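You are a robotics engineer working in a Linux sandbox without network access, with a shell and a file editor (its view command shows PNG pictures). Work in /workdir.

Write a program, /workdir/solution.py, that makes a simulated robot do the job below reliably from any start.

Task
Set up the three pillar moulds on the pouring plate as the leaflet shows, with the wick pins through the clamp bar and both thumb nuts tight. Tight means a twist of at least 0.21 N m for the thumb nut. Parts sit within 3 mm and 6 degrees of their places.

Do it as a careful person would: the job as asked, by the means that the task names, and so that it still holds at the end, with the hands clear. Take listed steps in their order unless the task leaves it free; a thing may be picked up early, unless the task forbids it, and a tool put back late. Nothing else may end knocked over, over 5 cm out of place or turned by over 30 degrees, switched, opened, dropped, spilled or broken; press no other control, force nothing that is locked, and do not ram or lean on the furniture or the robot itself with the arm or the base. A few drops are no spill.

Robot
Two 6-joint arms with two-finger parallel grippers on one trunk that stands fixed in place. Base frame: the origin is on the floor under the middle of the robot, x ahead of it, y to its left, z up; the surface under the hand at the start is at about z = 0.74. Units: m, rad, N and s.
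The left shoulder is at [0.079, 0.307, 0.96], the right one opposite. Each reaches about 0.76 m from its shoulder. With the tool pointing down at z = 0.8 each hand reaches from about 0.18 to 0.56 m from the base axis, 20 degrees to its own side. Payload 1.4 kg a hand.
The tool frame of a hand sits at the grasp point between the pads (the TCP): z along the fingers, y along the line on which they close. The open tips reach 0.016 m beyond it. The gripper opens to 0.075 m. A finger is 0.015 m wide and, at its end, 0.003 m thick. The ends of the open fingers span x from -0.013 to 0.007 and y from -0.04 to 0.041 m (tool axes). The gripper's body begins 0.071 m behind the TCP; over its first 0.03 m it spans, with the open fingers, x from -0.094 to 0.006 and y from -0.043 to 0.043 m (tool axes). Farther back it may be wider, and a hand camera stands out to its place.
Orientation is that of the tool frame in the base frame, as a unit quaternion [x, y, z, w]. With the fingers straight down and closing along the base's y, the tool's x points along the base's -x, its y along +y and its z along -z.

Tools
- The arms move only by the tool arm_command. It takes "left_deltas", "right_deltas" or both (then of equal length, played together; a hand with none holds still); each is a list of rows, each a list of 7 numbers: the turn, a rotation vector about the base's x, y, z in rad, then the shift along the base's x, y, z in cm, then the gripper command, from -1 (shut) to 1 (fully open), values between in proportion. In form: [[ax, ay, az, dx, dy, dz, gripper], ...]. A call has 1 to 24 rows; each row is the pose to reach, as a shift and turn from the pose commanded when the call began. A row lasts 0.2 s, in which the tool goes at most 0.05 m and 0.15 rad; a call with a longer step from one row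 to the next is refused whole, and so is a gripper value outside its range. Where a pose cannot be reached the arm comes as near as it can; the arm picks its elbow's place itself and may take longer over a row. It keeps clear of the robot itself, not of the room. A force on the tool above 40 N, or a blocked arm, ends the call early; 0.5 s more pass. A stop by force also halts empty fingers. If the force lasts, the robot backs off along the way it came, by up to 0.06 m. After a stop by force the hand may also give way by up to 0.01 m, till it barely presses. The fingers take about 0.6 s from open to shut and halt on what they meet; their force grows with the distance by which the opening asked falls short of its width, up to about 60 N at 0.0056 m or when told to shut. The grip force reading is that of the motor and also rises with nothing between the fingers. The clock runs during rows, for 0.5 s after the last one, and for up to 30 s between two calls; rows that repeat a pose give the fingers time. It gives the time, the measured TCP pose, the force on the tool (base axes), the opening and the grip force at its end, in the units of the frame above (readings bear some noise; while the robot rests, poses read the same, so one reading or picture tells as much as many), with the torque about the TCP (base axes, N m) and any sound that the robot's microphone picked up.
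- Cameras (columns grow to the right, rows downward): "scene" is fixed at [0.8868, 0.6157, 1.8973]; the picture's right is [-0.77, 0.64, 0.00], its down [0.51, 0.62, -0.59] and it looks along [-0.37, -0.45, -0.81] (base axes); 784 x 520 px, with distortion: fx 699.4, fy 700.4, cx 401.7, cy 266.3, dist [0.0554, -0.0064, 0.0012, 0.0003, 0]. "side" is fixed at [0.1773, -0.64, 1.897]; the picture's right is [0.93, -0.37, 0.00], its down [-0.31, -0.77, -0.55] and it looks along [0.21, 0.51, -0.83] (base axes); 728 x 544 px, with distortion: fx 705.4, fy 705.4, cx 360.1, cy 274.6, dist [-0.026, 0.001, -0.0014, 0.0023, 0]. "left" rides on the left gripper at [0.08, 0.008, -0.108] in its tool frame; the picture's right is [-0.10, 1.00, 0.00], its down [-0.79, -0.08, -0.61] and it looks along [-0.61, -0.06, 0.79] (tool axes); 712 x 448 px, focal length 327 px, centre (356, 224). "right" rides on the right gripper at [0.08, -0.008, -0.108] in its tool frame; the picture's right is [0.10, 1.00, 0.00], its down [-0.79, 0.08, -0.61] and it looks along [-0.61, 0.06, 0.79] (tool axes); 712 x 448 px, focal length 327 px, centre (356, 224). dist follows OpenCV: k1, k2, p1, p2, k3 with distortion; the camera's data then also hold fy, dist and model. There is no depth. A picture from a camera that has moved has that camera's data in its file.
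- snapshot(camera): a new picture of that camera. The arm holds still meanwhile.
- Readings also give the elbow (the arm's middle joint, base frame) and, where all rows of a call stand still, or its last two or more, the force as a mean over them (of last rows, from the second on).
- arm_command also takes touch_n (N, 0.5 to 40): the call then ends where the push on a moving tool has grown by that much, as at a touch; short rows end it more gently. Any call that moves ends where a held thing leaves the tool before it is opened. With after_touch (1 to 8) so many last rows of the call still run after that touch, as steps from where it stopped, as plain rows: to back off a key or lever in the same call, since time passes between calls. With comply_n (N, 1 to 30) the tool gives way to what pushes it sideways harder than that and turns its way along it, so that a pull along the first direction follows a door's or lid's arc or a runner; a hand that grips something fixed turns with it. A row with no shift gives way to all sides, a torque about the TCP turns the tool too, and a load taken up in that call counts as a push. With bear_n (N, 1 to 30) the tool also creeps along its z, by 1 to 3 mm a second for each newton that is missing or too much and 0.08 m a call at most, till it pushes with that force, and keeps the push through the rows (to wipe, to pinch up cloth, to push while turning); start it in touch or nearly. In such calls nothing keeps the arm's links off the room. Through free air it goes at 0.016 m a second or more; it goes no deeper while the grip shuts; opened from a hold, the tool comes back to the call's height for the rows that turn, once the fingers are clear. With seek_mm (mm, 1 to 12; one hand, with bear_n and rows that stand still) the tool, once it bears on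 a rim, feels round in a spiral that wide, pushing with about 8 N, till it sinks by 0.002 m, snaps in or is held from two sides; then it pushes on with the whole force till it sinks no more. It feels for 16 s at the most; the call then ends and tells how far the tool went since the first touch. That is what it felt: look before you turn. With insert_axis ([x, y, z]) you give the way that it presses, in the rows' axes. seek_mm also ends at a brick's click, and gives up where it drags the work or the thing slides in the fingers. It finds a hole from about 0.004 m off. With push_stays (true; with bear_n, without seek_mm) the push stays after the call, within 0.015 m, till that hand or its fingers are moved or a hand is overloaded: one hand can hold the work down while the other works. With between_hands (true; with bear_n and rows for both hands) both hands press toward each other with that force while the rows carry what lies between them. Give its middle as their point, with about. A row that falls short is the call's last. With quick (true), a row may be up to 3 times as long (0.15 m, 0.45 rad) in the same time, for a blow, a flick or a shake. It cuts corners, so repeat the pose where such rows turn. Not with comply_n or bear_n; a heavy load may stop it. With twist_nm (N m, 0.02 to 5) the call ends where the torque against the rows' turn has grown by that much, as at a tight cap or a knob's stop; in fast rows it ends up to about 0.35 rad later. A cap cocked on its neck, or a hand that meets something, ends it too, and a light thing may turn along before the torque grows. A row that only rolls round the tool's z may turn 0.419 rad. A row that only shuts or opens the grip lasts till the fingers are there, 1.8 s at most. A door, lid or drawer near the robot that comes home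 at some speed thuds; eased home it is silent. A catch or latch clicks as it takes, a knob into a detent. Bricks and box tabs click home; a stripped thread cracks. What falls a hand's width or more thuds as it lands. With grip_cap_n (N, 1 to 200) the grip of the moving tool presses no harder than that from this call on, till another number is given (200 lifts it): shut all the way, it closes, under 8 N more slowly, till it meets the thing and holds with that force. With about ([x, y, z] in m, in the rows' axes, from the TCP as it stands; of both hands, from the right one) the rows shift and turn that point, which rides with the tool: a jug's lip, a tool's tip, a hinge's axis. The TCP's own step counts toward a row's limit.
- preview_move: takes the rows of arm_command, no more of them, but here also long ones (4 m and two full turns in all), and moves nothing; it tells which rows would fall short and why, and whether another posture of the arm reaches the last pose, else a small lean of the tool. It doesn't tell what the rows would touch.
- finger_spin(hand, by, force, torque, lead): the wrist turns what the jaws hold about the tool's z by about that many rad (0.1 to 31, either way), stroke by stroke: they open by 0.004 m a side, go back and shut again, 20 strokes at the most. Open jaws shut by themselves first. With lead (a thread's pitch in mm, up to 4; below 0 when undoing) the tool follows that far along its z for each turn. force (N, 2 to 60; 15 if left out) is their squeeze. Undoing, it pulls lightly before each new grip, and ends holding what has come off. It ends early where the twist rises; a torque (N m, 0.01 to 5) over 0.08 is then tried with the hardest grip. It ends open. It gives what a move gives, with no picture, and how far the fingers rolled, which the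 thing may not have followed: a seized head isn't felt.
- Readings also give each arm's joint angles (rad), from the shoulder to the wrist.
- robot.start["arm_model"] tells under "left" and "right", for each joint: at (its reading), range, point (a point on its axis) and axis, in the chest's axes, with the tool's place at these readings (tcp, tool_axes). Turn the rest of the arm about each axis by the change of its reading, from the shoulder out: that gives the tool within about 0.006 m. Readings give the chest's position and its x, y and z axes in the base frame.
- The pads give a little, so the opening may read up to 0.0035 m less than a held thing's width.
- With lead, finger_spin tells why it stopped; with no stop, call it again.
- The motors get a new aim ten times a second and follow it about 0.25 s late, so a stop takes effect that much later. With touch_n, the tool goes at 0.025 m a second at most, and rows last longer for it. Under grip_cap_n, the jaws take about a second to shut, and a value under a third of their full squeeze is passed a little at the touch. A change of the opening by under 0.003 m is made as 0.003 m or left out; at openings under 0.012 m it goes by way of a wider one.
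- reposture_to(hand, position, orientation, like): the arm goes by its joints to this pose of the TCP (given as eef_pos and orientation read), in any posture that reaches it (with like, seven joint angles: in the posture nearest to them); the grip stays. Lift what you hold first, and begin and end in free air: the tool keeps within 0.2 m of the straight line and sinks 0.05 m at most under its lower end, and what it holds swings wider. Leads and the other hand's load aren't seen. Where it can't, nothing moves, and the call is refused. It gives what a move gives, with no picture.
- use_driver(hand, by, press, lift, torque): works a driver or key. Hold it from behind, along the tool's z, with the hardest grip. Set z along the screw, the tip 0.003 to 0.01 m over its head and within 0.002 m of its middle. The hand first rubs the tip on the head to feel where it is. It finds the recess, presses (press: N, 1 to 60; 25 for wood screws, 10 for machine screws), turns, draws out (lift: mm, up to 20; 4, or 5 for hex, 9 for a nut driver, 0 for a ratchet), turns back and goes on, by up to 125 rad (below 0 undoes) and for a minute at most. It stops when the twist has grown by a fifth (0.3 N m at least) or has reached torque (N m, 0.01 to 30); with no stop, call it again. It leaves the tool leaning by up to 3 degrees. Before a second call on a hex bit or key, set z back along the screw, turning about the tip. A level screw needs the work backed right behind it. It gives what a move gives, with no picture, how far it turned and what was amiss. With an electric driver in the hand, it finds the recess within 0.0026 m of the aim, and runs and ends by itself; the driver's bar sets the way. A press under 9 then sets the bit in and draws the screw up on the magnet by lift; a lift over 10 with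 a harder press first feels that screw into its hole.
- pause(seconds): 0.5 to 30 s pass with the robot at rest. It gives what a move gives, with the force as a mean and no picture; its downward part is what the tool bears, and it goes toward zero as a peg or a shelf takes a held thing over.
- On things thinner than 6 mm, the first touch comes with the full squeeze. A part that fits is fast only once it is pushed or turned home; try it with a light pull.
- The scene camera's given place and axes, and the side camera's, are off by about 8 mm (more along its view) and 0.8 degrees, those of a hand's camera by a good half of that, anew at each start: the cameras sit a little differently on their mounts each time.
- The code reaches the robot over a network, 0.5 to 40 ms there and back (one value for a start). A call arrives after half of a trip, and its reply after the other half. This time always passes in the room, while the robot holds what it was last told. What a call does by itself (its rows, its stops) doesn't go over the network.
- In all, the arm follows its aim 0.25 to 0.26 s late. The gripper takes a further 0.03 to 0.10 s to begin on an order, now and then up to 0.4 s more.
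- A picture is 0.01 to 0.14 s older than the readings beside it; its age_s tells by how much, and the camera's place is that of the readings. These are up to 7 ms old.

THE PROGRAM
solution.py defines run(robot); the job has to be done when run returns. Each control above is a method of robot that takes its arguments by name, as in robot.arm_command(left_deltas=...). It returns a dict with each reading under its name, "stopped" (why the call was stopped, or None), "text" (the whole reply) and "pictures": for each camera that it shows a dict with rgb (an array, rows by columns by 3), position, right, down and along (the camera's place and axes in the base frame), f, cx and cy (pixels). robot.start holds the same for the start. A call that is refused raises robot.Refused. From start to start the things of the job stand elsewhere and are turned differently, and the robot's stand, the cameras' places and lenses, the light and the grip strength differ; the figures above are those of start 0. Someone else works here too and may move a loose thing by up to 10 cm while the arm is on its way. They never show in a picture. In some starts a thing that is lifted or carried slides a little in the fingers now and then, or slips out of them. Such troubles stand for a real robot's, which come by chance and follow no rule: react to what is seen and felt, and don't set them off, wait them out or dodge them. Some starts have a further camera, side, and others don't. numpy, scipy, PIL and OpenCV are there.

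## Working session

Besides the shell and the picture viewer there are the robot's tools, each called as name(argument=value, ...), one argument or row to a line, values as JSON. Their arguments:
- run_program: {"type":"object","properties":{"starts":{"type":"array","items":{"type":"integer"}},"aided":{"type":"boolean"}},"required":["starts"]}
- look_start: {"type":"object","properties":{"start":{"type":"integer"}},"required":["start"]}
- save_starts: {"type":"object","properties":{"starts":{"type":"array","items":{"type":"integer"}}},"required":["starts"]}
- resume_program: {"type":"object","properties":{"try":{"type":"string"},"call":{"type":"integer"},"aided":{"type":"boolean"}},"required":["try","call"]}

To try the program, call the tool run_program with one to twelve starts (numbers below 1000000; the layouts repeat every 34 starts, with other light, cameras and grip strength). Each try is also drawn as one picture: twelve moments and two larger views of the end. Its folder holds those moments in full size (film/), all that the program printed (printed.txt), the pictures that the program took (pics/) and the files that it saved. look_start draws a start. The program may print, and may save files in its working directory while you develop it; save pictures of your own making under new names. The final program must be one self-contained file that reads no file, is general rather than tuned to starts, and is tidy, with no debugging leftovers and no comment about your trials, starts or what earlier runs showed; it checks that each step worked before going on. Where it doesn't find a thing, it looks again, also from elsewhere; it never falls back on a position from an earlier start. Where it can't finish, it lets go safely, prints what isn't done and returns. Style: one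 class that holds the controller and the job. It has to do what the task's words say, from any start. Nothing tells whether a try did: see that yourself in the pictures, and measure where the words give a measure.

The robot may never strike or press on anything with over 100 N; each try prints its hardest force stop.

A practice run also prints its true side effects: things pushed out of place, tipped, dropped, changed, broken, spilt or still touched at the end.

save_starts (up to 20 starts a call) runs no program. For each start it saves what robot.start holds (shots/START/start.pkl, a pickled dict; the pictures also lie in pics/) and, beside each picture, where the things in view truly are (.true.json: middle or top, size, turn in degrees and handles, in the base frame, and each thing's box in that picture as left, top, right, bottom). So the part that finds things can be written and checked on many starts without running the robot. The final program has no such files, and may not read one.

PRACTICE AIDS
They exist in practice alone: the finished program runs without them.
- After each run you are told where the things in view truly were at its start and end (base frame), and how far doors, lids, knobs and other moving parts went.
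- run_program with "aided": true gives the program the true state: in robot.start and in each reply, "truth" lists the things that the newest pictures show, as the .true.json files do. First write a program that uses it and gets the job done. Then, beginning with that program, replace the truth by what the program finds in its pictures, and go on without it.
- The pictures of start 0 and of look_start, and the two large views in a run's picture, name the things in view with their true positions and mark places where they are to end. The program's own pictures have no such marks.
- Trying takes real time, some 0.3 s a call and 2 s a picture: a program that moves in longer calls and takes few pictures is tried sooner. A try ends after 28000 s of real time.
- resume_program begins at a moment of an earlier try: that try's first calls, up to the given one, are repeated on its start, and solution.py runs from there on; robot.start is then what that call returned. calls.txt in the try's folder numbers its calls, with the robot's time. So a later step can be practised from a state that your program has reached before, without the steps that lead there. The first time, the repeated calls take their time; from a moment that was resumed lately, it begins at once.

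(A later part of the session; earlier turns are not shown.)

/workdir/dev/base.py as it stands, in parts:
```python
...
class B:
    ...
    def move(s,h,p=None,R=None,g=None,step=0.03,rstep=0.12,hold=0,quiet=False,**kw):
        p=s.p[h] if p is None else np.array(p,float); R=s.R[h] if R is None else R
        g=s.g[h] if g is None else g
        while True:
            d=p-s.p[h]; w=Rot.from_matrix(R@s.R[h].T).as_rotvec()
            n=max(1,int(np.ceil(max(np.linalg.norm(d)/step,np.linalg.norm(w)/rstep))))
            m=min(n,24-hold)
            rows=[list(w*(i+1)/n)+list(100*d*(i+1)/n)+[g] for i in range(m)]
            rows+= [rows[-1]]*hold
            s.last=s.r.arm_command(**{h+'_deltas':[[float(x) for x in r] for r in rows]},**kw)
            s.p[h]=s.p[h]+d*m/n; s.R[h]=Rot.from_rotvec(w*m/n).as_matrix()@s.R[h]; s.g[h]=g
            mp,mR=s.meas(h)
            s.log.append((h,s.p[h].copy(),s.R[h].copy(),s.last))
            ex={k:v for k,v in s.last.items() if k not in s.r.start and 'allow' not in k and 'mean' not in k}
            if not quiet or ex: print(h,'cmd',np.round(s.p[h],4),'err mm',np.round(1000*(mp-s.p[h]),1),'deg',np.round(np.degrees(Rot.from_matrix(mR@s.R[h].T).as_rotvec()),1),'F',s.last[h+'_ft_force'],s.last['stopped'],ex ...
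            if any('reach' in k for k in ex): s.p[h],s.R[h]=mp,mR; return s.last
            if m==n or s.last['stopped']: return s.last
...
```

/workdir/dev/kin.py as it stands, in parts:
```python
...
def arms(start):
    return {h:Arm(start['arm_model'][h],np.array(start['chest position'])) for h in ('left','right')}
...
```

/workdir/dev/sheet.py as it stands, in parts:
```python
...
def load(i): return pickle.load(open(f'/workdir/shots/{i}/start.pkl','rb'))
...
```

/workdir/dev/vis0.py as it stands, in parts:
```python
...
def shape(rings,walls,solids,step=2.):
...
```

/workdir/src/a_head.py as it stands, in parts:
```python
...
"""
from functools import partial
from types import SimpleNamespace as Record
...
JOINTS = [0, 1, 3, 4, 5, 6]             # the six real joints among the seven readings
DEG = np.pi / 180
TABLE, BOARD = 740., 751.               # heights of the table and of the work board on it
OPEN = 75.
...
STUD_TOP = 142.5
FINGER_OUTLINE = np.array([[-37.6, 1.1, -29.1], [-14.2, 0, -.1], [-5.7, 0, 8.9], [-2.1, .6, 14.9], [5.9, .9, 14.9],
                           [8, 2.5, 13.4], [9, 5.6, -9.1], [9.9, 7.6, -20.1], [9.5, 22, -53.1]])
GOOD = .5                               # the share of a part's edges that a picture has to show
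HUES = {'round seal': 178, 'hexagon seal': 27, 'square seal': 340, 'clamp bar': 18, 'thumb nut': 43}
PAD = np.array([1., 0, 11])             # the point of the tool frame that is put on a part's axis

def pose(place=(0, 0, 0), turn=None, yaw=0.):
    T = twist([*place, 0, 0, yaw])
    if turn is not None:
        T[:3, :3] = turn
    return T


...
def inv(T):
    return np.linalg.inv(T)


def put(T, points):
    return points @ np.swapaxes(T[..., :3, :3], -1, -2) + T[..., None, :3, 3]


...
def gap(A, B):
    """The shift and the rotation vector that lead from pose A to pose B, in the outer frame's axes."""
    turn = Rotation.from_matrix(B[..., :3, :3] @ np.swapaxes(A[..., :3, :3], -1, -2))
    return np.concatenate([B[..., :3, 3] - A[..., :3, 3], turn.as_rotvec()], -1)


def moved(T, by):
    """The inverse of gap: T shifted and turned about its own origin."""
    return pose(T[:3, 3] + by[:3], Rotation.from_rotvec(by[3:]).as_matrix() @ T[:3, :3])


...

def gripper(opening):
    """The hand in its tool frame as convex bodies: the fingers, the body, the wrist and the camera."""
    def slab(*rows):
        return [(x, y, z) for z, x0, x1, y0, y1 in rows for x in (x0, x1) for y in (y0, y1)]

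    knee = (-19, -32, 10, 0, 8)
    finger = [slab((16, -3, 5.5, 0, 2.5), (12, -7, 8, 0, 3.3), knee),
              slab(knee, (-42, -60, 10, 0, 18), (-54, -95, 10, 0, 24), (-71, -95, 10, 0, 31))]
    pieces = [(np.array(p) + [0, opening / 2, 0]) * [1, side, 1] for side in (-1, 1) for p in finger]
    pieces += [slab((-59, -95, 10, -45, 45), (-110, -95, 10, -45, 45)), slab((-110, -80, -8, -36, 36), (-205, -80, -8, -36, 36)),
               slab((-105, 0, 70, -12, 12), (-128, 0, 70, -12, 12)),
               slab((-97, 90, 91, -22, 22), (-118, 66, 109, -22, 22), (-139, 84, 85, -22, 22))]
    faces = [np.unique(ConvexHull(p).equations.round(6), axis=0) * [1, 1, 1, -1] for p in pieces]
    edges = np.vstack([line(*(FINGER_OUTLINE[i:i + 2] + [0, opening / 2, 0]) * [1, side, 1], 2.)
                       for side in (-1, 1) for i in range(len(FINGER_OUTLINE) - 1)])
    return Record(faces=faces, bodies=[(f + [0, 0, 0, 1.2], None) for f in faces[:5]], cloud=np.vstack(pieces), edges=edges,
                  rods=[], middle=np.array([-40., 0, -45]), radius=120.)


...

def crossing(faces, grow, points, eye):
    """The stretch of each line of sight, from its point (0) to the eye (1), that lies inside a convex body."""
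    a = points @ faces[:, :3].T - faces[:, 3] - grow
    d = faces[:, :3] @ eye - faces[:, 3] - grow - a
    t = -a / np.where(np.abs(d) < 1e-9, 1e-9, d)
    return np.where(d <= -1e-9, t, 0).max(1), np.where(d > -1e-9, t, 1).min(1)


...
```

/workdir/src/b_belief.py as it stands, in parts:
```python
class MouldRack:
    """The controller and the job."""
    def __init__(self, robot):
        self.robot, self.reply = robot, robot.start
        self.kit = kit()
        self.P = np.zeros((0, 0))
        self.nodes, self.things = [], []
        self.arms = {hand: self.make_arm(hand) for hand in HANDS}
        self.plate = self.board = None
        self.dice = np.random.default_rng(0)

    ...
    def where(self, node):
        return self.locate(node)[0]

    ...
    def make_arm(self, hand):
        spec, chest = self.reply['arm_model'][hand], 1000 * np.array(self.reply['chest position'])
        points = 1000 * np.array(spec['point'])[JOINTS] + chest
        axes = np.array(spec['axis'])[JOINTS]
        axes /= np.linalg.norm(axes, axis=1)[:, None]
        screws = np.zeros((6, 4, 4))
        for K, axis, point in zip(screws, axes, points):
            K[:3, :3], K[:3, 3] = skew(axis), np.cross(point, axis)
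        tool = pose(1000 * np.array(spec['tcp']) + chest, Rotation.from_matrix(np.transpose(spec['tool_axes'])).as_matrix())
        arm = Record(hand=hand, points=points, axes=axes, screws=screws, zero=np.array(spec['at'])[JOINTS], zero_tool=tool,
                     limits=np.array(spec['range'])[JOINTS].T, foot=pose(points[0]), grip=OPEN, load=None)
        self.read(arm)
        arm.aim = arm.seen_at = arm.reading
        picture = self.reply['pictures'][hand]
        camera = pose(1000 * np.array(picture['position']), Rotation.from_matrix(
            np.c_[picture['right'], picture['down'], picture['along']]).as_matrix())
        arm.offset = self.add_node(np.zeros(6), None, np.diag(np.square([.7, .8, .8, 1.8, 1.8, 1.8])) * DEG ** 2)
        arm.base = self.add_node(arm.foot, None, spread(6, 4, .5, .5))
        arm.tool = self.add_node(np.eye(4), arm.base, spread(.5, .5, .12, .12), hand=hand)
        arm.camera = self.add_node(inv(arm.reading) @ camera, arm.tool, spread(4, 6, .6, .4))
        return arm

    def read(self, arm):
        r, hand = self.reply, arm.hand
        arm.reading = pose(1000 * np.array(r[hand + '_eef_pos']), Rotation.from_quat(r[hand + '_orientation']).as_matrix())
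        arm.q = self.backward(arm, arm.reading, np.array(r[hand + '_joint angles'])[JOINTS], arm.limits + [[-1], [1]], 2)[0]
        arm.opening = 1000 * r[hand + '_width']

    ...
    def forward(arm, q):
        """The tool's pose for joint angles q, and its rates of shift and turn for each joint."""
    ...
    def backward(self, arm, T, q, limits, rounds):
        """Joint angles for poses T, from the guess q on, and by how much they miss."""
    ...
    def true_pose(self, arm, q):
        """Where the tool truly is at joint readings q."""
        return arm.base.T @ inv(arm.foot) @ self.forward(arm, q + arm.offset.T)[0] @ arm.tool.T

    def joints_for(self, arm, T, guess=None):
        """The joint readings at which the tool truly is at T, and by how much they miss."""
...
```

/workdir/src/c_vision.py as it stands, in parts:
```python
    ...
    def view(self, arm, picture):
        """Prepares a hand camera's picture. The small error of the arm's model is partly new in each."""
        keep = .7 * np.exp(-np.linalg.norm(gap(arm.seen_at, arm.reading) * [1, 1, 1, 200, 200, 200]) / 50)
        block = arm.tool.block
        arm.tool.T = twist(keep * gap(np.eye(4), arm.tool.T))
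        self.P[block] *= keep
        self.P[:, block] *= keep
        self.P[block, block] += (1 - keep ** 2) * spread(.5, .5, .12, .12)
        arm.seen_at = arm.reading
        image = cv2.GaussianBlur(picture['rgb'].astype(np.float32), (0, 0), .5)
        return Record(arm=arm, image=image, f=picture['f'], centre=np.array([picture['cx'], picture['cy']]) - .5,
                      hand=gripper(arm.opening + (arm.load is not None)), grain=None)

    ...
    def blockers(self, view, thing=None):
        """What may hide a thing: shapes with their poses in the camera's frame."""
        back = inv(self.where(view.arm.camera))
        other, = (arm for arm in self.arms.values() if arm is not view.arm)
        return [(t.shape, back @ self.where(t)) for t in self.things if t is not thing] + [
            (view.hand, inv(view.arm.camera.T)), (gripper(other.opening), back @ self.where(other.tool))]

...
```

View /workdir/start0/pics/000_scene.png

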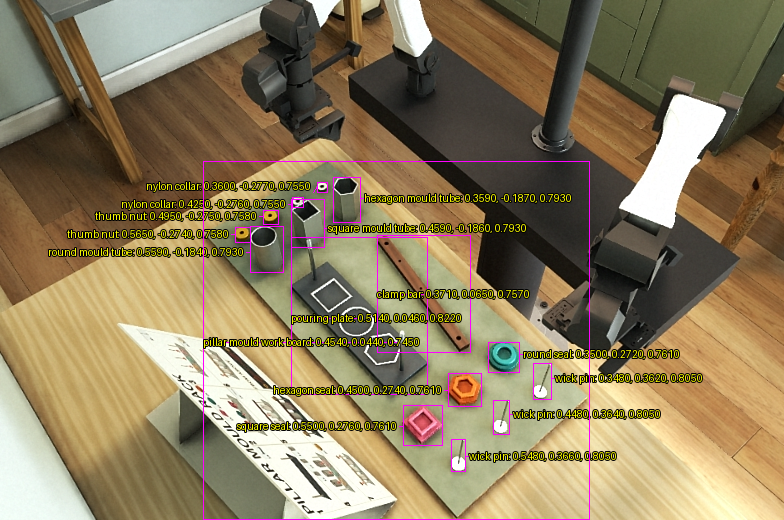

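View /workdir/start0/pics/000_left.png

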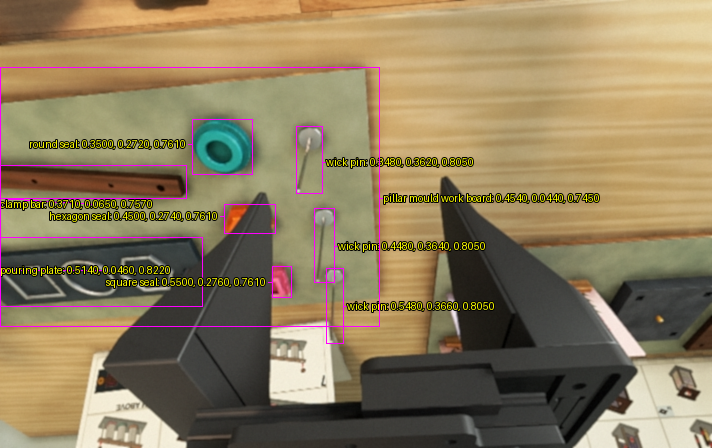

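```bash
cd /workdir; cat > dev/j1.py <<'E'
import sys,pickle
exec(''.join(open(f'/workdir/src/{n}.py').read() for n in ('a_head','b_belief','c_vision')))
np.set_printoptions(precision=1,suppress=True,linewidth=220)
s0,log=pickle.load(open('/workdir/runs/009_start21/log.pkl','rb'))
m=MouldRack(Record(start=s0)); a=m.arms['left']
for i,(h,p,R,r) in enumerate(log[:60]):
    m.reply=r; m.read(a)
    qc=m.backward(a,pose(1000*p,R),a.q,a.limits+[[-1],[1]],8)[0]
    if i==0 or i==52: q0=qc
    print(i,1000*(qc-q0),1000*(a.q-q0),1000*(qc-a.q),r['left_ft_force'],r['left_wrist_torque'])
print(log[5][3]['text'])
E
python3 dev/j1.py
```

```text
0 [0. 0. 0. 0. 0. 0.] [ -3.2  -9.    5.2   4.3 -12.1  -5.2] [ 3.2  9.  -5.2 -4.3 12.1  5.2] [-1.6, 0.6, 0.1] [-0.03, -0.04, 0.02]
1 [-0.6  3.8 -5.3  1.5 -0.2 -0.6] [ -3.6  -5.3   1.1   2.7 -11.8  -5.7] [ 3.   9.1 -6.5 -1.2 11.6  5.1] [-0.6, 0.1, 0.2] [-0.01, 0.01, -0.03]
2 [ -1.3   7.5 -10.6   3.   -0.4  -1.2] [-3.   0.6 -8.1  6.6 -9.3 -3.5] [ 1.7  6.9 -2.6 -3.6  8.9  2.3] [-1.0, 0.5, 0.0] [0.01, 0.01, -0.01]
3 [ -1.9  11.3 -16.    4.5  -0.6  -1.8] [ -3.4   4.  -11.7   4.9  -9.   -4. ] [ 1.5  7.3 -4.3 -0.4  8.3  2.2] [-2.6, 0.5, 0.2] [-0.03, -0.03, -0.02]
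4 [ -2.5  15.1 -21.4   6.1  -0.8  -2.4] [ -3.2   5.6 -10.2   3.8  -9.4  -3.7] [  0.7   9.5 -11.1   2.3   8.5   1.3] [-0.7, -0.2, -0.8] [0.01, -0.02, -0.02]
5 [ -3.7  22.7 -32.2   9.2  -1.2  -3.5] [ -3.4  15.6 -25.8   7.3  -9.   -4. ] [-0.3  7.1 -6.4  1.9  7.7  0.5] [-2.7, 0.9, -0.6] [-0.03, -0.03, -0.01]
6 [ -5.   30.3 -43.1  12.4  -1.7  -4.7] [ -5.   26.6 -42.3  12.8  -9.2  -3.6] [ 0.   3.7 -0.8 -0.4  7.5 -1.2] [-0.1, -0.7, 0.0] [-0.01, -0.01, -0.02]
7 [ -3.7  22.7 -32.2   9.2  -1.2  -3.5] [ -2.7  24.9 -39.9  10.3  -8.3  -3.5] [-1.  -2.2  7.7 -1.1  7.  -0. ] [0.2, -0.4, -1.1] [0.01, 0.01, 0.01]
8 [ -2.5  15.1 -21.4   6.1  -0.8  -2.4] [ -3.9  25.5 -30.7  12.3 -11.5  -3.7] [  1.4 -10.4   9.3  -6.2  10.7   1.3] [0.5, -0.2, -0.7] [0.01, -0.01, 0.02]
9 [ -1.9  11.3 -16.    4.5  -0.6  -1.8] [ -3.6  18.1 -19.8   9.2  -9.5  -3.7] [ 1.7 -6.8  3.8 -4.7  8.9  1.9] [0.9, 0.1, -0.3] [-0.01, 0.03, -0.03]
10 [ -1.3   7.5 -10.6   3.   -0.4  -1.2] [ -2.9  19.5 -21.3  11.3  -9.8  -2.9] [  1.7 -12.   10.7  -8.3   9.3   1.7] [0.5, -0.3, 0.7] [-0.01, 0.02, -0.02]
11 [-0.6  3.8 -5.3  1.5 -0.2 -0.6] [-2.4 11.8 -9.1  6.9 -9.6 -2.4] [ 1.8 -8.   3.8 -5.4  9.4  1.8] [1.6, -0.7, 0.0] [0.05, 0.03, -0.02]
12 [-0. -0.  0. -0.  0. -0.] [-2.3 10.  -5.   4.5 -9.6 -2.3] [  2.3 -10.    5.   -4.5   9.6   2.3] [1.2, -0.9, -0.4] [0.01, 0.03, 0.01]
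13 [ 0.6 -3.8  5.3 -1.5  0.2  0.6] [-2.2  6.6  0.8  2.2 -9.8 -4.2] [  2.8 -10.3   4.5  -3.7  10.1   4.8] [3.1, -0.3, 0.7] [0.01, 0.05, -0.01]
14 [ 1.3 -7.5 10.5 -2.9  0.4  1.2] [-2.4  5.3 -0.3  4.6 -9.6 -2.4] [  3.6 -12.8  10.8  -7.5  10.    3.6] [0.5, -0.8, -0.4] [-0.02, 0.0, -0.01]
15 [  2.6 -15.   21.   -5.8   0.8   2.4] [-0.3 -5.1 14.3  0.4 -9.2 -2.4] [ 2.8 -9.9  6.7 -6.2 10.1  4.8] [1.1, -0.2, 0.7] [-0.03, 0.01, -0.01]
16 [ 1.3 -7.5 10.5 -2.9  0.4  1.2] [-1.6 -4.9 14.2  2.2 -9.8 -1.5] [ 2.9 -2.6 -3.7 -5.2 10.2  2.7] [-0.9, -0.2, 0.9] [-0.03, 0.03, 0.0]
17 [ 0.  0. -0.  0.  0.  0.] [-1.6 -0.8 -2.8  2.9 -8.9 -2.2] [ 1.6  0.8  2.8 -2.9  8.9  2.2] [-1.0, -0.3, 0.4] [-0.01, 0.02, -0.03]
18 [-2.4 -1.   1.5 -0.6 -0.8 -2.3] [-2.7 -2.8 -0.2  0.2 -8.8 -3.4] [ 0.3  1.7  1.6 -0.8  7.9  1.1] [-0.2, -0.4, 0.3] [0.0, -0.01, -0.01]
19 [-4.9 -2.   2.9 -1.3 -1.6 -4.6] [-5.  -1.6 -3.   3.6 -9.6 -3.4] [ 0.1 -0.5  5.9 -4.9  8.  -1.2] [-0.6, 0.4, -0.1] [-0.05, -0.02, 0.02]
20 [-7.3 -3.1  4.4 -1.9 -2.4 -6.9] [-5.3 -3.3  1.8 -1.4 -9.3 -3.8] [-2.   0.2  2.6 -0.5  6.8 -3.1] [0.3, -0.4, -0.2] [0.0, 0.04, -0.03]
21 [-9.8 -4.1  5.8 -2.5 -3.2 -9.2] [ -8.8  -1.3  -1.8   1.9 -10.5  -5. ] [-1.  -2.8  7.5 -4.4  7.3 -4.3] [0.8, -0.2, -0.7] [0.03, 0.07, -0.02]
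22 [-14.7  -6.    8.6  -3.7  -4.9 -13.9] [-12.7  -1.9  -0.8   1.8  -9.9  -9. ] [-2.  -4.1  9.4 -5.5  5.1 -4.9] [-0.1, 0.7, 0.4] [-0.02, 0.01, 0.05]
23 [-19.6  -7.9  11.3  -4.9  -6.5 -18.5] [-16.5  -2.7   2.7   1.1  -9.7 -12.7] [-3.1 -5.2  8.6 -6.   3.2 -5.8] [-0.3, -0.5, 1.0] [0.02, 0.02, 0.01]
24 [-14.7  -6.    8.6  -3.7  -4.9 -13.9] [-16.1  -2.2   2.9   0.  -11.8 -14. ] [ 1.4 -3.8  5.7 -3.7  7.   0.1] [0.2, 0.0, 0.4] [-0.02, 0.01, -0.06]
25 [-9.8 -4.1  5.8 -2.5 -3.2 -9.2] [-13.4  -2.5   2.1   1.3 -11.  -11.5] [ 3.7 -1.5  3.7 -3.8  7.7  2.3] [0.5, -0.3, -0.8] [-0.01, 0.0, -0.01]
26 [-7.3 -3.1  4.4 -1.9 -2.4 -6.9] [-10.3  -2.    1.8   1.2 -10.3 -10.5] [ 3.  -1.   2.6 -3.1  7.8  3.6] [-0.8, -0.2, -0.8] [-0.04, -0.05, 0.0]
27 [-4.9 -2.   2.9 -1.3 -1.6 -4.6] [ -9.9  -1.4   1.6   0.8 -10.1 -10.1] [ 5.  -0.7  1.3 -2.   8.5  5.5] [-1.2, 0.3, 0.1] [-0.01, 0.04, -0.01]
28 [-2.4 -1.   1.5 -0.6 -0.8 -2.3] [ -6.8  -2.    1.3   1.4 -11.   -6.9] [ 4.4  1.   0.1 -2.1 10.2  4.6] [-0.7, -0.4, 0.5] [-0.01, 0.02, -0.02]
29 [-0.  0. -0.  0.  0.  0.] [ -5.8  -2.    1.3   1.5 -10.7  -5.9] [ 5.8  2.  -1.3 -1.5 10.7  5.9] [-0.9, -0.4, -1.4] [-0.01, 0.0, 0.01]
30 [ 2.4  1.  -1.5  0.6  0.8  2.3] [-2.2  0.5 -0.9  1.6 -9.5 -2.6] [ 4.7  0.6 -0.5 -0.9 10.3  4.9] [-0.4, -0.2, 0.2] [-0.07, 0.01, 0.0]
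31 [ 4.9  2.1 -3.   1.3  1.6  4.6] [ -0.8  -1.1   1.3   0.6 -11.   -0.9] [ 5.7  3.2 -4.2  0.7 12.6  5.5] [-0.5, 0.0, -1.1] [-0.02, 0.0, 0.0]
32 [ 9.7  4.2 -6.   2.6  3.2  9.2] [ 7.3  0.2 -5.2  2.9 -5.7  4.1] [ 2.4  4.  -0.8 -0.3  9.   5.1] [-0.9, 0.4, -0.2] [-0.03, 0.02, 0.01]
33 [ 4.9  2.1 -3.   1.3  1.6  4.6] [ 3.4  1.4 -6.1  2.4 -6.7  2.4] [ 1.5  0.7  3.1 -1.1  8.3  2.2] [-0.3, -0.4, 0.7] [0.0, 0.01, 0.01]
34 [ 0. -0.  0.  0.  0.  0.] [ 0.9  0.3 -5.3  2.6 -7.2  2. ] [-0.9 -0.3  5.3 -2.6  7.2 -2. ] [-0.9, 0.5, 0.4] [-0.03, 0.0, 0.03]
35 [ 0.  -0.5 -3.3  3.8  0.  -0. ] [ 0.   1.  -6.6  5.  -8.   1.4] [-0.  -1.5  3.3 -1.2  8.  -1.4] [-0.5, -0.7, 0.3] [-0.01, -0.05, 0.02]
36 [ 0.  -1.  -6.6  7.6  0.   0. ] [ 1.4  1.4 -9.6  8.2 -5.6  2.3] [-1.4 -2.3  3.  -0.6  5.6 -2.3] [-0.7, 0.8, -1.3] [-0.05, -0.01, -0.03]
37 [  0.   -1.4 -10.   11.4   0.    0. ] [  1.    2.1 -12.5  12.3  -6.2   2.2] [-1.  -3.5  2.5 -0.9  6.2 -2.2] [-1.0, 0.3, -0.8] [-0.01, -0.04, 0.0]
38 [  0.   -1.9 -13.3  15.2   0.    0. ] [  1.   -0.7 -10.5  15.   -6.7   2.3] [-1.  -1.2 -2.8  0.2  6.7 -2.3] [0.4, -0.4, 0.1] [0.01, -0.03, 0.0]
39 [ -0.   -2.7 -20.1  22.8   0.    0. ] [  0.3   0.5 -15.3  20.5  -7.4   1.8] [-0.3 -3.3 -4.8  2.4  7.4 -1.8] [0.5, -0.6, -0.1] [-0.01, -0.02, 0.02]
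40 [ -0.   -3.5 -26.9  30.5  -0.   -0. ] [  0.5   1.3 -31.8  32.3  -6.4   1.7] [-0.5 -4.9  4.8 -1.8  6.4 -1.7] [0.3, -0.6, 0.5] [-0.01, 0.02, 0.01]
41 [  0.   -2.7 -20.1  22.8   0.    0. ] [  0.4   0.5 -30.2  31.6  -6.4   1.6] [-0.4 -3.2 10.1 -8.7  6.4 -1.6] [-0.1, 0.6, -0.2] [-0.04, 0.03, 0.03]
42 [  0.   -1.9 -13.3  15.2   0.    0. ] [  0.3  -0.3 -15.5  19.5  -6.9   1.7] [-0.3 -1.6  2.2 -4.3  6.9 -1.7] [1.3, 0.6, -0.2] [0.05, 0.04, 0.03]
43 [ -0.   -1.4 -10.   11.4   0.    0. ] [ -0.3   1.3 -14.4  18.7  -7.6   1.2] [ 0.3 -2.8  4.5 -7.3  7.6 -1.2] [0.1, -0.5, 0.4] [-0.01, 0.01, 0.01]
44 [-0.  -1.  -6.6  7.6  0.   0. ] [ 3.   0.9 -8.3 13.3 -6.5  4.4] [-3.  -1.9  1.7 -5.7  6.5 -4.4] [-1.9, 0.8, 0.3] [0.03, 0.0, -0.04]
45 [ 0.  -0.5 -3.3  3.8  0.   0. ] [ 1.6  0.3 -4.1  6.2 -4.1  2.4] [-1.6 -0.8  0.8 -2.4  4.1 -2.4] [0.5, -0.3, 0.7] [-0.04, -0.02, -0.02]
46 [ 0. -0.  0.  0.  0.  0.] [ 0.9 -0.2 -1.8  2.  -5.7  1.9] [-0.9  0.2  1.8 -2.   5.7 -1.9] [-0.2, 0.5, 0.9] [0.0, -0.01, -0.02]
47 [-0.   0.5  3.3 -3.8 -0.  -0. ] [ 0.1  0.8  0.8 -1.7 -6.   1.1] [-0.1 -0.3  2.4 -2.1  6.  -1.1] [0.1, 0.4, -0.2] [0.0, 0.03, 0.01]
48 [ 0.   1.   6.5 -7.6  0.  -0. ] [ 1.5  1.1  7.6 -6.3 -4.1  2.3] [-1.5 -0.1 -1.1 -1.3  4.1 -2.3] [0.4, -0.3, 0.6] [-0.02, 0.03, 0.01]
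49 [  0.    2.1  13.  -15.1   0.    0. ] [  1.1   0.   17.2 -14.8  -4.3   1.9] [-1.1  2.1 -4.1 -0.3  4.3 -1.9] [0.4, -0.2, 0.2] [-0.01, 0.02, -0.01]
50 [ 0.   1.   6.5 -7.6  0.   0. ] [ -0.4   0.7  14.7 -11.1  -4.9   2.7] [ 0.4  0.3 -8.2  3.6  4.9 -2.7] [-0.8, 0.4, -0.4] [-0.04, -0.01, 0.02]
51 [ 0. -0. -0.  0.  0.  0.] [ 0.3  1.3  6.5 -5.4 -4.2  3.1] [-0.3 -1.3 -6.5  5.4  4.2 -3.1] [-2.1, -0.2, -1.0] [-0.06, -0.01, 0.02]
52 [0. 0. 0. 0. 0. 0.] [-1.8 -9.5 -1.2  8.4  0.4  2.2] [ 1.8  9.5  1.2 -8.4 -0.4 -2.2] [0.1, -0.3, 0.0] [0.03, -0.02, 0.01]
53 [-0.3  3.8 -5.6  1.8 -0.2 -0.2] [-1.3 -4.4 -1.5  8.  -0.4  1. ] [ 1.1  8.2 -4.  -6.2  0.2 -1.2] [-1.5, 0.3, -0.6] [0.03, -0.01, -0.03]
54 [ -0.5   7.6 -11.2   3.6  -0.3  -0.4] [ -1.5   2.9 -10.4   7.9   0.3   2.6] [ 1.   4.7 -0.7 -4.3 -0.7 -3. ] [-0.7, 0.4, -0.2] [0.03, -0.02, 0.03]
55 [ -0.8  11.4 -16.8   5.4  -0.5  -0.6] [ -1.4   3.  -13.1   7.8   0.7   2.5] [ 0.6  8.3 -3.7 -2.4 -1.2 -3.1] [-0.3, 0.1, 0.3] [-0.04, -0.05, -0.02]
56 [ -1.1  15.2 -22.4   7.2  -0.7  -0.8] [ -1.    6.  -16.6   8.3   0.3   1. ] [-0.1  9.2 -5.8 -1.1 -1.  -1.8] [-0.9, 0.5, 0.5] [0.02, 0.01, 0.0]
57 [ -1.6  22.8 -33.7  10.9  -1.   -1.2] [ -3.3  16.1 -30.6  10.1  -2.3   1.6] [ 1.7  6.7 -3.2  0.8  1.2 -2.8] [0.5, -0.6, 0.7] [0.0, 0.03, 0.04]
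58 [ -2.1  30.4 -45.2  14.6  -1.4  -1.6] [ -1.7  24.4 -40.1  11.6   0.7   2.2] [-0.4  6.1 -5.   3.  -2.  -3.8] [-0.6, -0.2, -0.8] [0.0, -0.05, -0.01]
59 [ -1.6  22.8 -33.7  10.9  -1.   -1.2] [ -1.4  23.5 -39.6  12.    0.8   2.4] [-0.2 -0.7  5.9 -1.1 -1.9 -3.6] [0.5, -0.3, -0.7] [0.0, -0.06, -0.01]
time_s: 6.9
left_eef_pos: [0.4646, 0.1989, 0.931]
left_orientation: [0.001, 0.985, -0.004, 0.174]
left_ft_force: [-2.7, 0.9, -0.6]
left_wrist_torque: [-0.03, -0.03, -0.01]
left_width: 0.075
left_finger_force: 0.1
left_joint angles: [0.251, 0.415, 0.0, 1.511, 0.873, 1.648, 0.236]
left_elbow: [0.1829, 0.2689, 1.2008]
right_eef_pos: [0.3405, -0.2003, 0.9718]
right_orientation: [0.0, 1.0, 0.005, 0.002]
right_ft_force: [0.5, -0.6, 1.1]
right_wrist_torque: [0.01, 0.02, 0.02]
right_width: 0.075
right_finger_force: 0.0
right_joint angles: [0.295, 0.253, 0.0, 1.573, 1.312, 1.564, 0.295]
right_elbow: [0.1419, -0.275, 1.216]
left joints allow a turn about the tool's z of: [2.269, -1.745]
chest position: [0.0, -0.0001, 0.96]
chest axes: [[1.0, 0.0, 0.0], [0.0, 1.0, 0.0], [0.0, 0.0, 1.0]]
```

```bash
cd /workdir; cat > dev/j2.py <<'E'
import sys,pickle
exec(''.join(open(f'/workdir/src/{n}.py').read() for n in ('a_head','b_belief','c_vision')))
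np.set_printoptions(precision=2,suppress=True,linewidth=220)
s0=pickle.load(open('/workdir/shots/0/start.pkl','rb'))
m=MouldRack(Record(start=s0)); a=m.arms['left']
print(a.limits, a.points, a.q, m.arms['right'].limits)
for q in ([0,.1,1.45,1.1,1.57,0],[0,0,1.45,1.4,1.57,0],[0,0,1.3,1.3,1.57,0],[0,-.2,1.6,1.3,1.57,0],[0,.2,1.2,1.3,1.57,0],[0,.9,.6,1.,1.57,0],[0,1.1,.3,1.,1.57,0],[0,1.2,.1,1.,1.57,0],[0,1.25,0,1.,1.57,0],[-.6,-.1,1.75,1.4,1.57,0]):
    T,J=m.forward(a,np.array(q)); print(q,T[:3,3],np.degrees(np.arccos(-T[2,2])),np.linalg.svd(J*np.array([1,1,1,200,200,200])[:,None])[1])
for k in range(34):
    s=pickle.load(open(f'/workdir/shots/{k}/start.pkl','rb')); print(k,s['left_eef_pos'],s['right_eef_pos'],s['left_width'],s['chest position']) if k%4==0 else 0
E
python3 dev/j2.py; cat runs/007_start21/printed.txt | head -40; grep -rh -i "body" runs/*/printed.txt | cut -c1-420 | head
```

```text
[[-2.58 -1.54  0.03 -1.54  0.03 -2.06]
 [ 3.02  2.06  3.05  1.54  3.11  2.06]] [[  60.   299.9  919.1]
 [  78.7  306.9  960. ]
 [ 105.1  316.8 1222.5]
 [ 340.9  405.5 1209.5]
 [ 378.   419.5 1135.6]
 [ 340.9  406.1 1100.2]] [-0.36  0.11  1.75  1.28  1.59 -0.36] [[-2.58 -1.54  0.03 -1.54  0.03 -2.06]
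 [ 3.02  2.06  3.05  1.54  3.11  2.06]]
[0, 0.1, 1.45, 1.1, 1.57, 0] [ 424.73  299.83 1055.1 ] 28.163108355560897 [589.03 465.64 291.29 224.37 124.42  72.63]
[0, 0, 1.45, 1.4, 1.57, 0] [ 342.95  299.83 1070.22] 16.703979645073453 [507.47 400.94 299.28 234.56 117.92  82.05]
[0, 0, 1.3, 1.3, 1.57, 0] [ 386.24  299.83 1118.71] 31.02789351671465 [552.18 439.15 306.55 224.66 112.77  68.64]
[0, -0.2, 1.6, 1.3, 1.57, 0] [ 321.74  299.83 1083.4 ] 25.298323981030595 [519.59 392.88 283.72 231.26 101.43  88.35]
[0, 0.2, 1.2, 1.3, 1.57, 0] [ 426.65  299.83 1083.4 ] 25.29832398103061 [565.6  465.65 310.23 225.66 127.63  62.18]
[0, 0.9, 0.6, 1.0, 1.57, 0] [635.56 299.82 982.39] 36.75746545852163 [744.65 642.51 274.94 214.63 148.28  22.91]
[0, 1.1, 0.3, 1.0, 1.57, 0] [676.44 299.82 973.56] 42.48703882362672 [782.3  680.09 255.73 211.96 148.86   3.99]
[0, 1.2, 0.1, 1.0, 1.57, 0] [696.02 299.82 986.06] 48.216613094326206 [802.11 698.78 241.19 209.87 147.63   9.61]
[0, 1.25, 0, 1.0, 1.57, 0] [703.51 299.82 992.22] 51.08140047039528 [810.2  706.04 233.63 208.91 146.89  16.73]
[-0.6, -0.1, 1.75, 1.4, 1.57, 0] [ 242.28  424.51 1019.72] 5.244964140996545 [485.5  353.38 264.56 245.5  114.98 103.51]
0 [0.2965, 0.408, 0.9695] [0.3616, -0.2358, 0.9714] 0.075 [0.0, -0.0001, 0.96]
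4 [0.2524, 0.4806, 0.993] [0.3157, -0.1067, 0.9717] 0.075 [-0.0001, 0.0001, 0.96]
8 [0.2548, 0.4744, 0.9716] [0.2532, -0.105, 1.0243] 0.075 [0.0001, 0.0002, 0.9599]
12 [0.2783, 0.439, 0.9697] [0.3491, -0.243, 1.0009] 0.075 [-0.0001, 0.0001, 0.96]
16 [0.223, 0.5078, 1.0231] [0.294, -0.4155, 0.9704] 0.0749 [-0.0001, -0.0001, 0.96]
20 [0.2724, 0.4505, 1.0207] [0.2894, -0.1676, 1.0317] 0.075 [0.0, -0.0001, 0.9601]
24 [0.2674, 0.4586, 0.9698] [0.2545, -0.4707, 0.97] 0.0749 [-0.0, 0.0001, 0.9599]
28 [0.2883, 0.4241, 1.0037] [0.2279, -0.4965, 1.0092] 0.0751 [-0.0001, -0.0, 0.96]
32 [0.2193, 0.5096, 0.9951] [0.2662, -0.0625, 0.9719] 0.075 [0.0001, -0.0, 0.9602]
right cmd [ 0.36 -0.12  0.97] err mm [-0.9  1.5  1.2] deg [ 0.3 -0.3  0.2] F [0.3, -0.2, -0.4] None {'left_mean force': [-0.12, 0.0, -0.25], 'right_mean force': [-1.56, -0.99, -0.56]}
left cmd [0.3  0.3  1.02] err mm [0.3 0.3 0.3] deg [0.2 0.2 0.2] F [0.1, 0.7, -0.3] None {'left_mean force': [0.4, -0.24, 0.49], 'right_mean force': [-0.59, -0.6, -0.24]}
left cmd [0.34 0.1  1.06] err mm [-1.6  1.9 -2.8] deg [0.3 0.7 0.3] F [-0.3, 0.7, -1.1] None {'left_mean force': [-1.01, -0.01, -0.78], 'right_mean force': [-0.92, -0.78, -0.65]}
right cmd [ 0.34 -0.06  0.96] err mm [-0.4 -1.2  2.3] deg [ 0.2 -0.   0.1] F [-0.9, -0.7, 0.0] None {'left_mean force': [0.05, -0.06, -0.42], 'right_mean force': [-1.59, -1.19, -0.98]}
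unreachable [0.34, -0.06, 0.96] 0 -90
right cmd [ 0.34 -0.06  0.96] err mm [-0.5  0.5 -2. ] deg [-0.2  0.4  0.4] F [0.5, 0.6, -0.3] None {'left_mean force': [-0.19, -0.11, 0.13], 'right_mean force': [1.38, 1.23, 0.17]}
right cmd [ 0.34 -0.06  0.96] err mm [ 1.2 -0.6  0.9] deg [ 0.3 -0.2 -0.5] F [-0.7, -1.2, 0.3] None {'left_mean force': [-0.21, 0.13, -0.4], 'right_mean force': [-1.55, -0.81, -0.48]}
right cmd [ 0.34 -0.06  0.96] err mm [ 0.4  0.2 -0.2] deg [ 0.1 -0.1 -0.2] F [0.2, 0.6, 0.8] None {'left_mean force': [-0.65, 0.35, -0.32], 'right_mean force': [-0.07, 0.62, 0.12]}
right cmd [ 0.34 -0.06  0.96] err mm [-0.4 -1.1 -2.3] deg [-0.3  0.3 -0.2] F [0.5, 0.0, 0.7] None {'left_mean force': [-0.12, 0.59, -0.14], 'right_mean force': [1.23, 1.62, 0.41]}
right cmd [ 0.34 -0.06  0.96] err mm [ 0.3 -0.9 -1.5] deg [-0.1  0.2 -0.2] F [-0.1, 0.9, 0.5] None {'left_mean force': [-0.45, 0.19, -0.06], 'right_mean force': [0.06, -0.19, -0.15]}
right cmd [ 0.34 -0.06  0.96] err mm [-0.9  0.7 -2.2] deg [-0.2  0.3  0.2] F [0.8, 1.5, 0.3] None {'left_mean force': [-0.17, 0.14, -0.06], 'right_mean force': [1.68, 1.12, 0.06]}
unreachable [0.34, -0.06, 0.96] 0 -90
right cmd [ 0.34 -0.06  0.96] err mm [-0.9  0.7 -2.2] deg [-0.2  0.3  0.2] F [0.0, 0.4, 0.0] None {'left_mean force': [-0.37, 0.33, -0.19], 'right_mean force': [0.8, 0.57, 0.41]}
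right cmd [ 0.34 -0.06  0.96] err mm [-0.9  0.6 -2.1] deg [-0.2  0.3  0.3] F [0.2, 1.4, 0.1] None {'left_mean force': [-0.32, -0.04, -0.29], 'right_mean force': [0.61, 0.48, 0.2]}
0.015
right cmd [ 0.34 -0.06  0.96] err mm [-0.9  0.5 -2.1] deg [-0.2  0.3  0.1] F [0.0, 0.7, -0.5] None {'left_mean force': [-0.36, 0.12, -0.23], 'right_mean force': [-0.03, -0.04, -0.12]}
0.026
right cmd [ 0.34 -0.06  0.96] err mm [-0.8  0.5 -2.1] deg [-0.2  0.3  0.1] F [0.7, 1.0, -0.1] None {'left_mean force': [-0.25, 0.08, -0.28], 'right_mean force': [0.24, 0.44, -0.06]}
0.037
right cmd [ 0.34 -0.06  0.96] err mm [-0.6  0.8 -2.1] deg [-0.1  0.3  0.1] F [0.0, 0.6, 0.7] None {'left_mean force': [-0.22, 0.1, -0.09], 'right_mean force': [0.5, 0.37, 0.04]}
0.049
right cmd [ 0.34 -0.06  0.96] err mm [-0.7  0.6 -2.3] deg [-0.1  0.3  0.1] F [-0.3, 0.6, 0.2] None {'left_mean force': [-0.41, 0.09, -0.12], 'right_mean force': [0.74, 0.77, 0.4]}
0.06
right cmd [ 0.34 -0.06  0.96] err mm [-1.   0.3 -2.1] deg [-0.1  0.3  0.1] F [0.4, 0.9, -0.1] None {'left_mean force': [-0.32, 0.18, -0.28], 'right_mean force': [0.43, 0.62, 0.12]}
0.075
right cmd [ 0.34 -0.06  0.96] err mm [-1.   0.3 -2.1] deg [-0.1  0.3  0.1] F [-0.5, 0.4, -0.5] None {'left_mean force': [0.01, 0.24, -0.21], 'right_mean force': [0.43, 0.49, -0.05]}
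right cmd [ 0.3  -0.25  0.98] err mm [ 2.5 -0.6 -0.2] deg [-0.2  0.1 -0.1] F [0.6, 0.5, -0.4] None {'left_mean force': [-0.53, 0.33, -0.22], 'right_mean force': [1.35, -0.39, 0.24]}
left cmd [0.36 0.3  1.  ] err mm [ 0.  -2.6  0.8] deg [-0.3 -0.2 -0.5] F [-0.1, -0.9, -0.1] None {'left_mean force': [-1.02, -0.35, -1.24], 'right_mean force': [0.17, 0.2, 0.15]}
left cmd [0.3  0.4  0.95] err mm [1.9 0.5 1.5] deg [-0.3 -0.6 -0.1] F [-0.8, 0.1, -0.8] None {'left_mean force': [-0.81, -0.27, -0.38], 'right_mean force': [0.69, -0.06, -0.06]}
left cmd [0.3034 0.3527 0.7987] err mm [ 0.8  1.4 23.8] deg [ 0.2  0.1 -0. ] F [-0.4, 0.5, 1.4] None {'left hand out of reach, approached as far as the arm can': "row 7 (row 7: the arm would meet the robot's body; short by 0.004 m and 0.0 rad)"}
```

```bash
cd /workdir; rm dev/fit8.pkl
python3 - <<'E'
import re
s=open('src/a_head.py').read()
s=s.replace("from functools import partial","from functools import cache, partial")
s=s.replace("def gripper(opening):","@cache\ndef gripper(opening):")
s=s.replace("""FINGER_OUTLINE = np.array([[-37.6, 1.1, -29.1], [-14.2, 0, -.1], [-5.7, 0, 8.9], [-2.1, .6, 14.9], [5.9, .9, 14.9],
                           [8, 2.5, 13.4], [9, 5.6, -9.1], [9.9, 7.6, -20.1], [9.5, 22, -53.1]])""",
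"""FINGER_OUTLINE = np.array([[-39.3, 1.1, -26.9], [-15.9, 0, 2.1], [-7.4, 0, 11.1], [-3.8, .6, 17.1], [4.2, .9, 17.1],
                           [6.3, 2.5, 15.6], [7.3, 5.6, -6.9], [8.2, 7.6, -17.9], [7.8, 22, -50.9]])""")
s=s.replace("""def crossing(faces""","""def apart(bodies, points):
    \"\"\"The least distance of the points from any of the convex bodies.\"\"\"
    faces = np.vstack(bodies)
    starts = np.cumsum([0] + [len(body) for body in bodies[:-1]])
    return np.maximum.reduceat(points @ faces[:, :3].T - faces[:, 3], starts, axis=1).min()


def carried(T, faces):
    \"\"\"The faces of a body that has been moved to the pose T.\"\"\"
    normals = faces[:, :3] @ T[:3, :3].T
    return np.c_[normals, faces[:, 3] + normals @ T[:3, 3]]


def crossing(faces""")
s=re.sub(r'def depth\(faces, points\):.*?\n\n\n','',s,flags=re.S)
open('src/a_head.py','w').write(s)
s=open('src/b_belief.py').read()
s=s.replace("""limits=np.array(spec['range'])[JOINTS].T, foot=pose(points[0]), grip=OPEN, load=None)""",
"""limits=np.array(spec['range'])[JOINTS].T, foot=pose(points[0]), grip=OPEN, load=None,
                     sag=np.zeros(6), friction=FRICTION.copy())
        arm.limits[0, 2] = .4       # the elbow never comes straight""")
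s=s.replace("self.plate = self.board = None","self.plate = self.site = None")
open('src/b_belief.py','w').write(s)
s=open('src/a_head.py').read()
s=s.replace("DEG = np.pi / 180\n","FRICTION = np.array([4, 8, 6, 4, 6, 4]) / 1000      # by how much each joint trails its command\nDEG = np.pi / 180\n")
open('src/a_head.py','w').write(s)
s=open('src/c_vision.py').read()
s=s.replace("hand=gripper(arm.opening + (arm.load is not None))","hand=gripper(round(arm.opening) + (arm.load is not None))").replace("gripper(other.opening)","gripper(round(other.opening))")
open('src/c_vision.py','w').write(s)
E
cat > src/d_motion.py <<'E'

    # ---- Moving ----

    def call(self, tool, **arguments):
        self.reply = getattr(self.robot, tool)(**arguments)
        for arm in self.arms.values():
            self.read(arm)

    def play(self, arm, aims, **options):
        """Plays commanded poses as rows. Returns whether the arm got through them all."""
        rows, last = [], arm.aim
        for aim in aims:
            step = gap(last, aim)
            count = 1 + int(max(np.linalg.norm(step[:3]) / 48, np.linalg.norm(step[3:]) / .145))
            rows += [moved(last, step * (i + 1) / count) for i in range(count)]
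            last = aim
        for chunk in np.array_split(np.array(rows), (len(rows) + 23) // 24):
            steps = gap(arm.aim, chunk)
            deltas = np.c_[steps[:, 3:], steps[:, :3] / 10, np.full(len(steps), 2 * arm.grip / OPEN - 1)]
            self.call('arm_command', **{arm.hand + '_deltas': deltas.tolist()}, **options)
            if self.reply['stopped'] or any('reach' in key for key in self.reply):
                arm.aim = arm.reading
                return False
            arm.aim = chunk[-1]
        return True

    def drive(self, arm, path, free=True, **options):
        """Leads the joints along a path, with each command ahead of its joint by the joint's friction.

        free: nothing is touched on the way, so that what is missing at the end tells of the arm's lag.
        """
        commands, sense, last = [], np.zeros(6), arm.q
        for q in path:
            sense = np.where(np.abs(q - last) > 7e-4, np.sign(q - last), sense)
            commands.append(q + arm.sag + sense * arm.friction)
            last = q
        aims = self.forward(arm, np.clip(commands + commands[-1:] * (len(path) > 2), *arm.limits))[0]
        done = self.play(arm, aims, **options)
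        if done and free:
            arm.sag = np.clip(arm.sag + .5 * (last - arm.q), -.06, .06)
            arm.friction = np.clip(arm.friction + .2 * sense * (last - arm.q), FRICTION / 3, FRICTION * 3)
        return done

    def glide(self, arm, T, pace=15, **options):
        """Moves the tool straight to the true pose T, by so many mm a row."""
        now = self.where(arm.tool)
        step = gap(now, T)
        count = 1 + int(max(np.linalg.norm(step[:3]) / pace, np.linalg.norm(step[3:]) / .08))
        path, miss = self.joints_for(arm, np.array([moved(now, step * (i + 1) / count) for i in range(count)]), arm.q)
        return miss.max() < 3 and self.drive(arm, path, **options)

    def settle(self, arm, T, points, tolerance):
        """Brings the tool to T so that the given points of the tool frame are within a tolerance."""
        for attempt in range(10):
            off = (put(self.where(arm.tool), points) - put(T, points)) * [1, 1, .7]
            if np.linalg.norm(off, axis=1).max() < tolerance * (1 + attempt / 12):
                return True
            if not self.glide(arm, T):
                break
        return False

    def jaws(self, arm, opening, **options):
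        arm.grip = min(opening, OPEN)
        self.play(arm, [arm.aim], **options)

    def surroundings(self, arm, skip=None):
        """All that an arm has to keep clear of, as convex bodies and as points."""
        things = [(t.shape, self.where(t)) for t in self.things if t is not skip and t is not arm.load]
        other, = (a for a in self.arms.values() if a is not arm)
        bodies = [carried(W, body) for shape, W in things for body, _ in shape.bodies]
        bodies += [carried(self.where(other.tool), faces + [0, 0, 0, 20]) for faces in gripper(OPEN).faces]
        bodies += [np.array([[0, 0, 1, BOARD]]), TRUNK]
        if self.site is not None:
            bodies.append(carried(self.site, LEAFLET))
        return bodies, np.vstack([put(W, shape.cloud) for shape, W in things] + [np.zeros((1, 3))])

    def room(self, arm, poses, opening, surroundings):
        """How far the hand and its load stay from the surroundings at each tool pose."""
        hand = gripper(round(opening))
        bodies, cloud = [faces + [0, 0, 0, 4 * (i > 3)] for i, faces in enumerate(hand.faces)], hand.cloud
        if arm.load is not None:
            bodies += [carried(arm.load.T, body) for body, _ in arm.load.shape.bodies]
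            cloud = np.vstack([cloud, put(arm.load.T, arm.load.shape.cloud)])
        return np.array([min(apart(bodies, put(inv(T), surroundings[1])), apart(surroundings[0], put(T, cloud))) for T in poses])

    def route(self, arm, goal):
        """The lowest arch of joint angles that leads clear of all things to the goal."""
        around, best = self.surroundings(arm), (-np.inf, None)
        up = [np.r_[q[0], -.1, 1.4, 1.3, q[4:]] - q for q in (arm.q, goal)]
        s = np.linspace(0, 1, 41)[:, None]
        for first, second in sorted(np.ndindex(6, 6), key=lambda pair: sum(pair) + max(pair)):
            knots = arm.q, arm.q + .28 * first * up[0], goal + .28 * second * up[1], goal
            curve = sum(w * s ** i * (1 - s) ** (3 - i) * knot for i, (w, knot) in enumerate(zip((1, 3, 3, 1), knots)))
            poses = self.true_pose(arm, curve)
            steps = gap(poses[:-1], poses[1:])
            length = np.r_[0, np.cumsum(np.linalg.norm(steps * [1, 1, 1, 300, 300, 300], axis=1) + 1e-6)]
            room = self.room(arm, poses, max(arm.grip, arm.opening), around)
            need = np.minimum(20, np.minimum(room[0] + .15 * length, room[-1] + .15 * (length[-1] - length)) - 2)
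            spare = (room - need).min() if room.min() > min(3, room[0] - .5, room[-1] - .5) else -np.inf
            if spare > best[0]:
                t = np.linspace(0, 1, 4 + int(length[-1] / 26))[1:]
                best = spare, np.transpose([np.interp(length[-1] * t * t * (3 - 2 * t), length, joint) for joint in curve.T])
            if spare > 0:
                break
        return best[1]

    def travel(self, arm, goal):
        """Takes an arm through free air to joint angles."""
        path = self.route(arm, goal)
        return path is not None and self.drive(arm, path)

    def reach(self, arm, T):
        """Takes the tool through free air to the true pose T, with the other arm out of the way."""
        for other in self.arms.values():
            if other is not arm:
                self.park(other)
        goal, miss = self.joints_for(arm, T)
        return miss < 3 and self.travel(arm, goal)

    def park(self, arm):
        goal = np.array([-.6 if arm.hand == 'left' else .6, -.1, 1.7, 1.35, 1.57, 0])
        return np.abs(arm.q - goal).max() < .1 or self.travel(arm, goal)
E
python3 - <<'E'
s=open('/workdir/src/a_head.py').read()
s=s.replace("PAD = np.array","TRUNK = np.array([[1, 0, 0, 130], [0, 0, 1, 900.]])\nLEAFLET = np.array([[0, -1, 0, -145], [0, 0, 1, 290.]])      # the space behind the plate, in the plate's frame\nPAD = np.array")
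open('/workdir/src/a_head.py','w').write(s)
E
python3 dev/o1.py | head -3;  python3 dev/o1.py | tail -19
```

```text
True [ 4.44  0.03  1.02 -0.    0.   -0.  ] 0.09170413017272949
True [-0.36  0.86  5.75  0.   -0.   -0.  ] 0.08425068855285645
0 left [-2.83 -1.13 -2.76] [ 1.12 -1.93  0.02] ppl0.68 rse0.70 hse0.70 wpi0.70 wpi0.69 cba0.74 0.95
40 right [-0.16 -0.13 -0.08] [-0.1  -0.07  0.12] ppl0.65 htu0.71 stu0.71 rtu0.72 cco0.71 cco0.65 tnu0.66 cba0.14 0.44
41 right [ 0.31 -1.03 -0.55] [-0.13 -0.08 -0.12] ppl0.64 rtu0.72 cba0.11 0.4
pouring plate [-0.31  0.2   0.23] [ 0.01 -0.04  0.17]
round seal [-0.01  0.02 -0.07] [-0.02  0.02 -0.  ]
hexagon seal [ 0.02 -0.02 -0.  ] [-0.06  0.02 -0.  ]
square seal [ 0.04 -0.06 -0.04] [-0.01 -0.05 -0.04]
wick pin [-0.07  0.16 -0.04] [0.02 0.1  0.  ]
wick pin [0.12 0.02 0.03] [-0.04  0.08  0.  ]
wick pin [ 0.31 -0.07 -0.02] [-0.07 -0.   -0.  ]
hexagon mould tube [-0.18  0.07 -0.12] [ 0.06 -0.01  0.07]
square mould tube [ 0.01  0.05 -0.05] [ 0.02  0.03 -0.  ]
round mould tube [ 0.13  0.09 -0.07] [ 0.03  0.13 -0.  ]
nylon collar [-0.16 -0.02  0.01] [-0. -0.  0.]
nylon collar [-0.13 -0.02 -0.  ] [-0.   -0.02 -0.  ]
thumb nut [ 0.05 -0.05  0.02] [ 0.02 -0.03 -0.  ]
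thumb nut [ 0.13 -0.06  0.02] [ 0.01 -0.03  0.  ]
clamp bar [ 0.1  -0.08  0.1 ] [ 0.01 -0.01  0.07]
[ 0.17  0.81 -0.17 -1.9   1.06  0.09] [-7.77 -2.07 -0.39 -0.   -0.01 -0.  ]
[ 0.04  0.79  0.23  0.71 -0.61  2.69] [ 6.89 -3.97  0.72 -0.   -0.01  0.  ]
```

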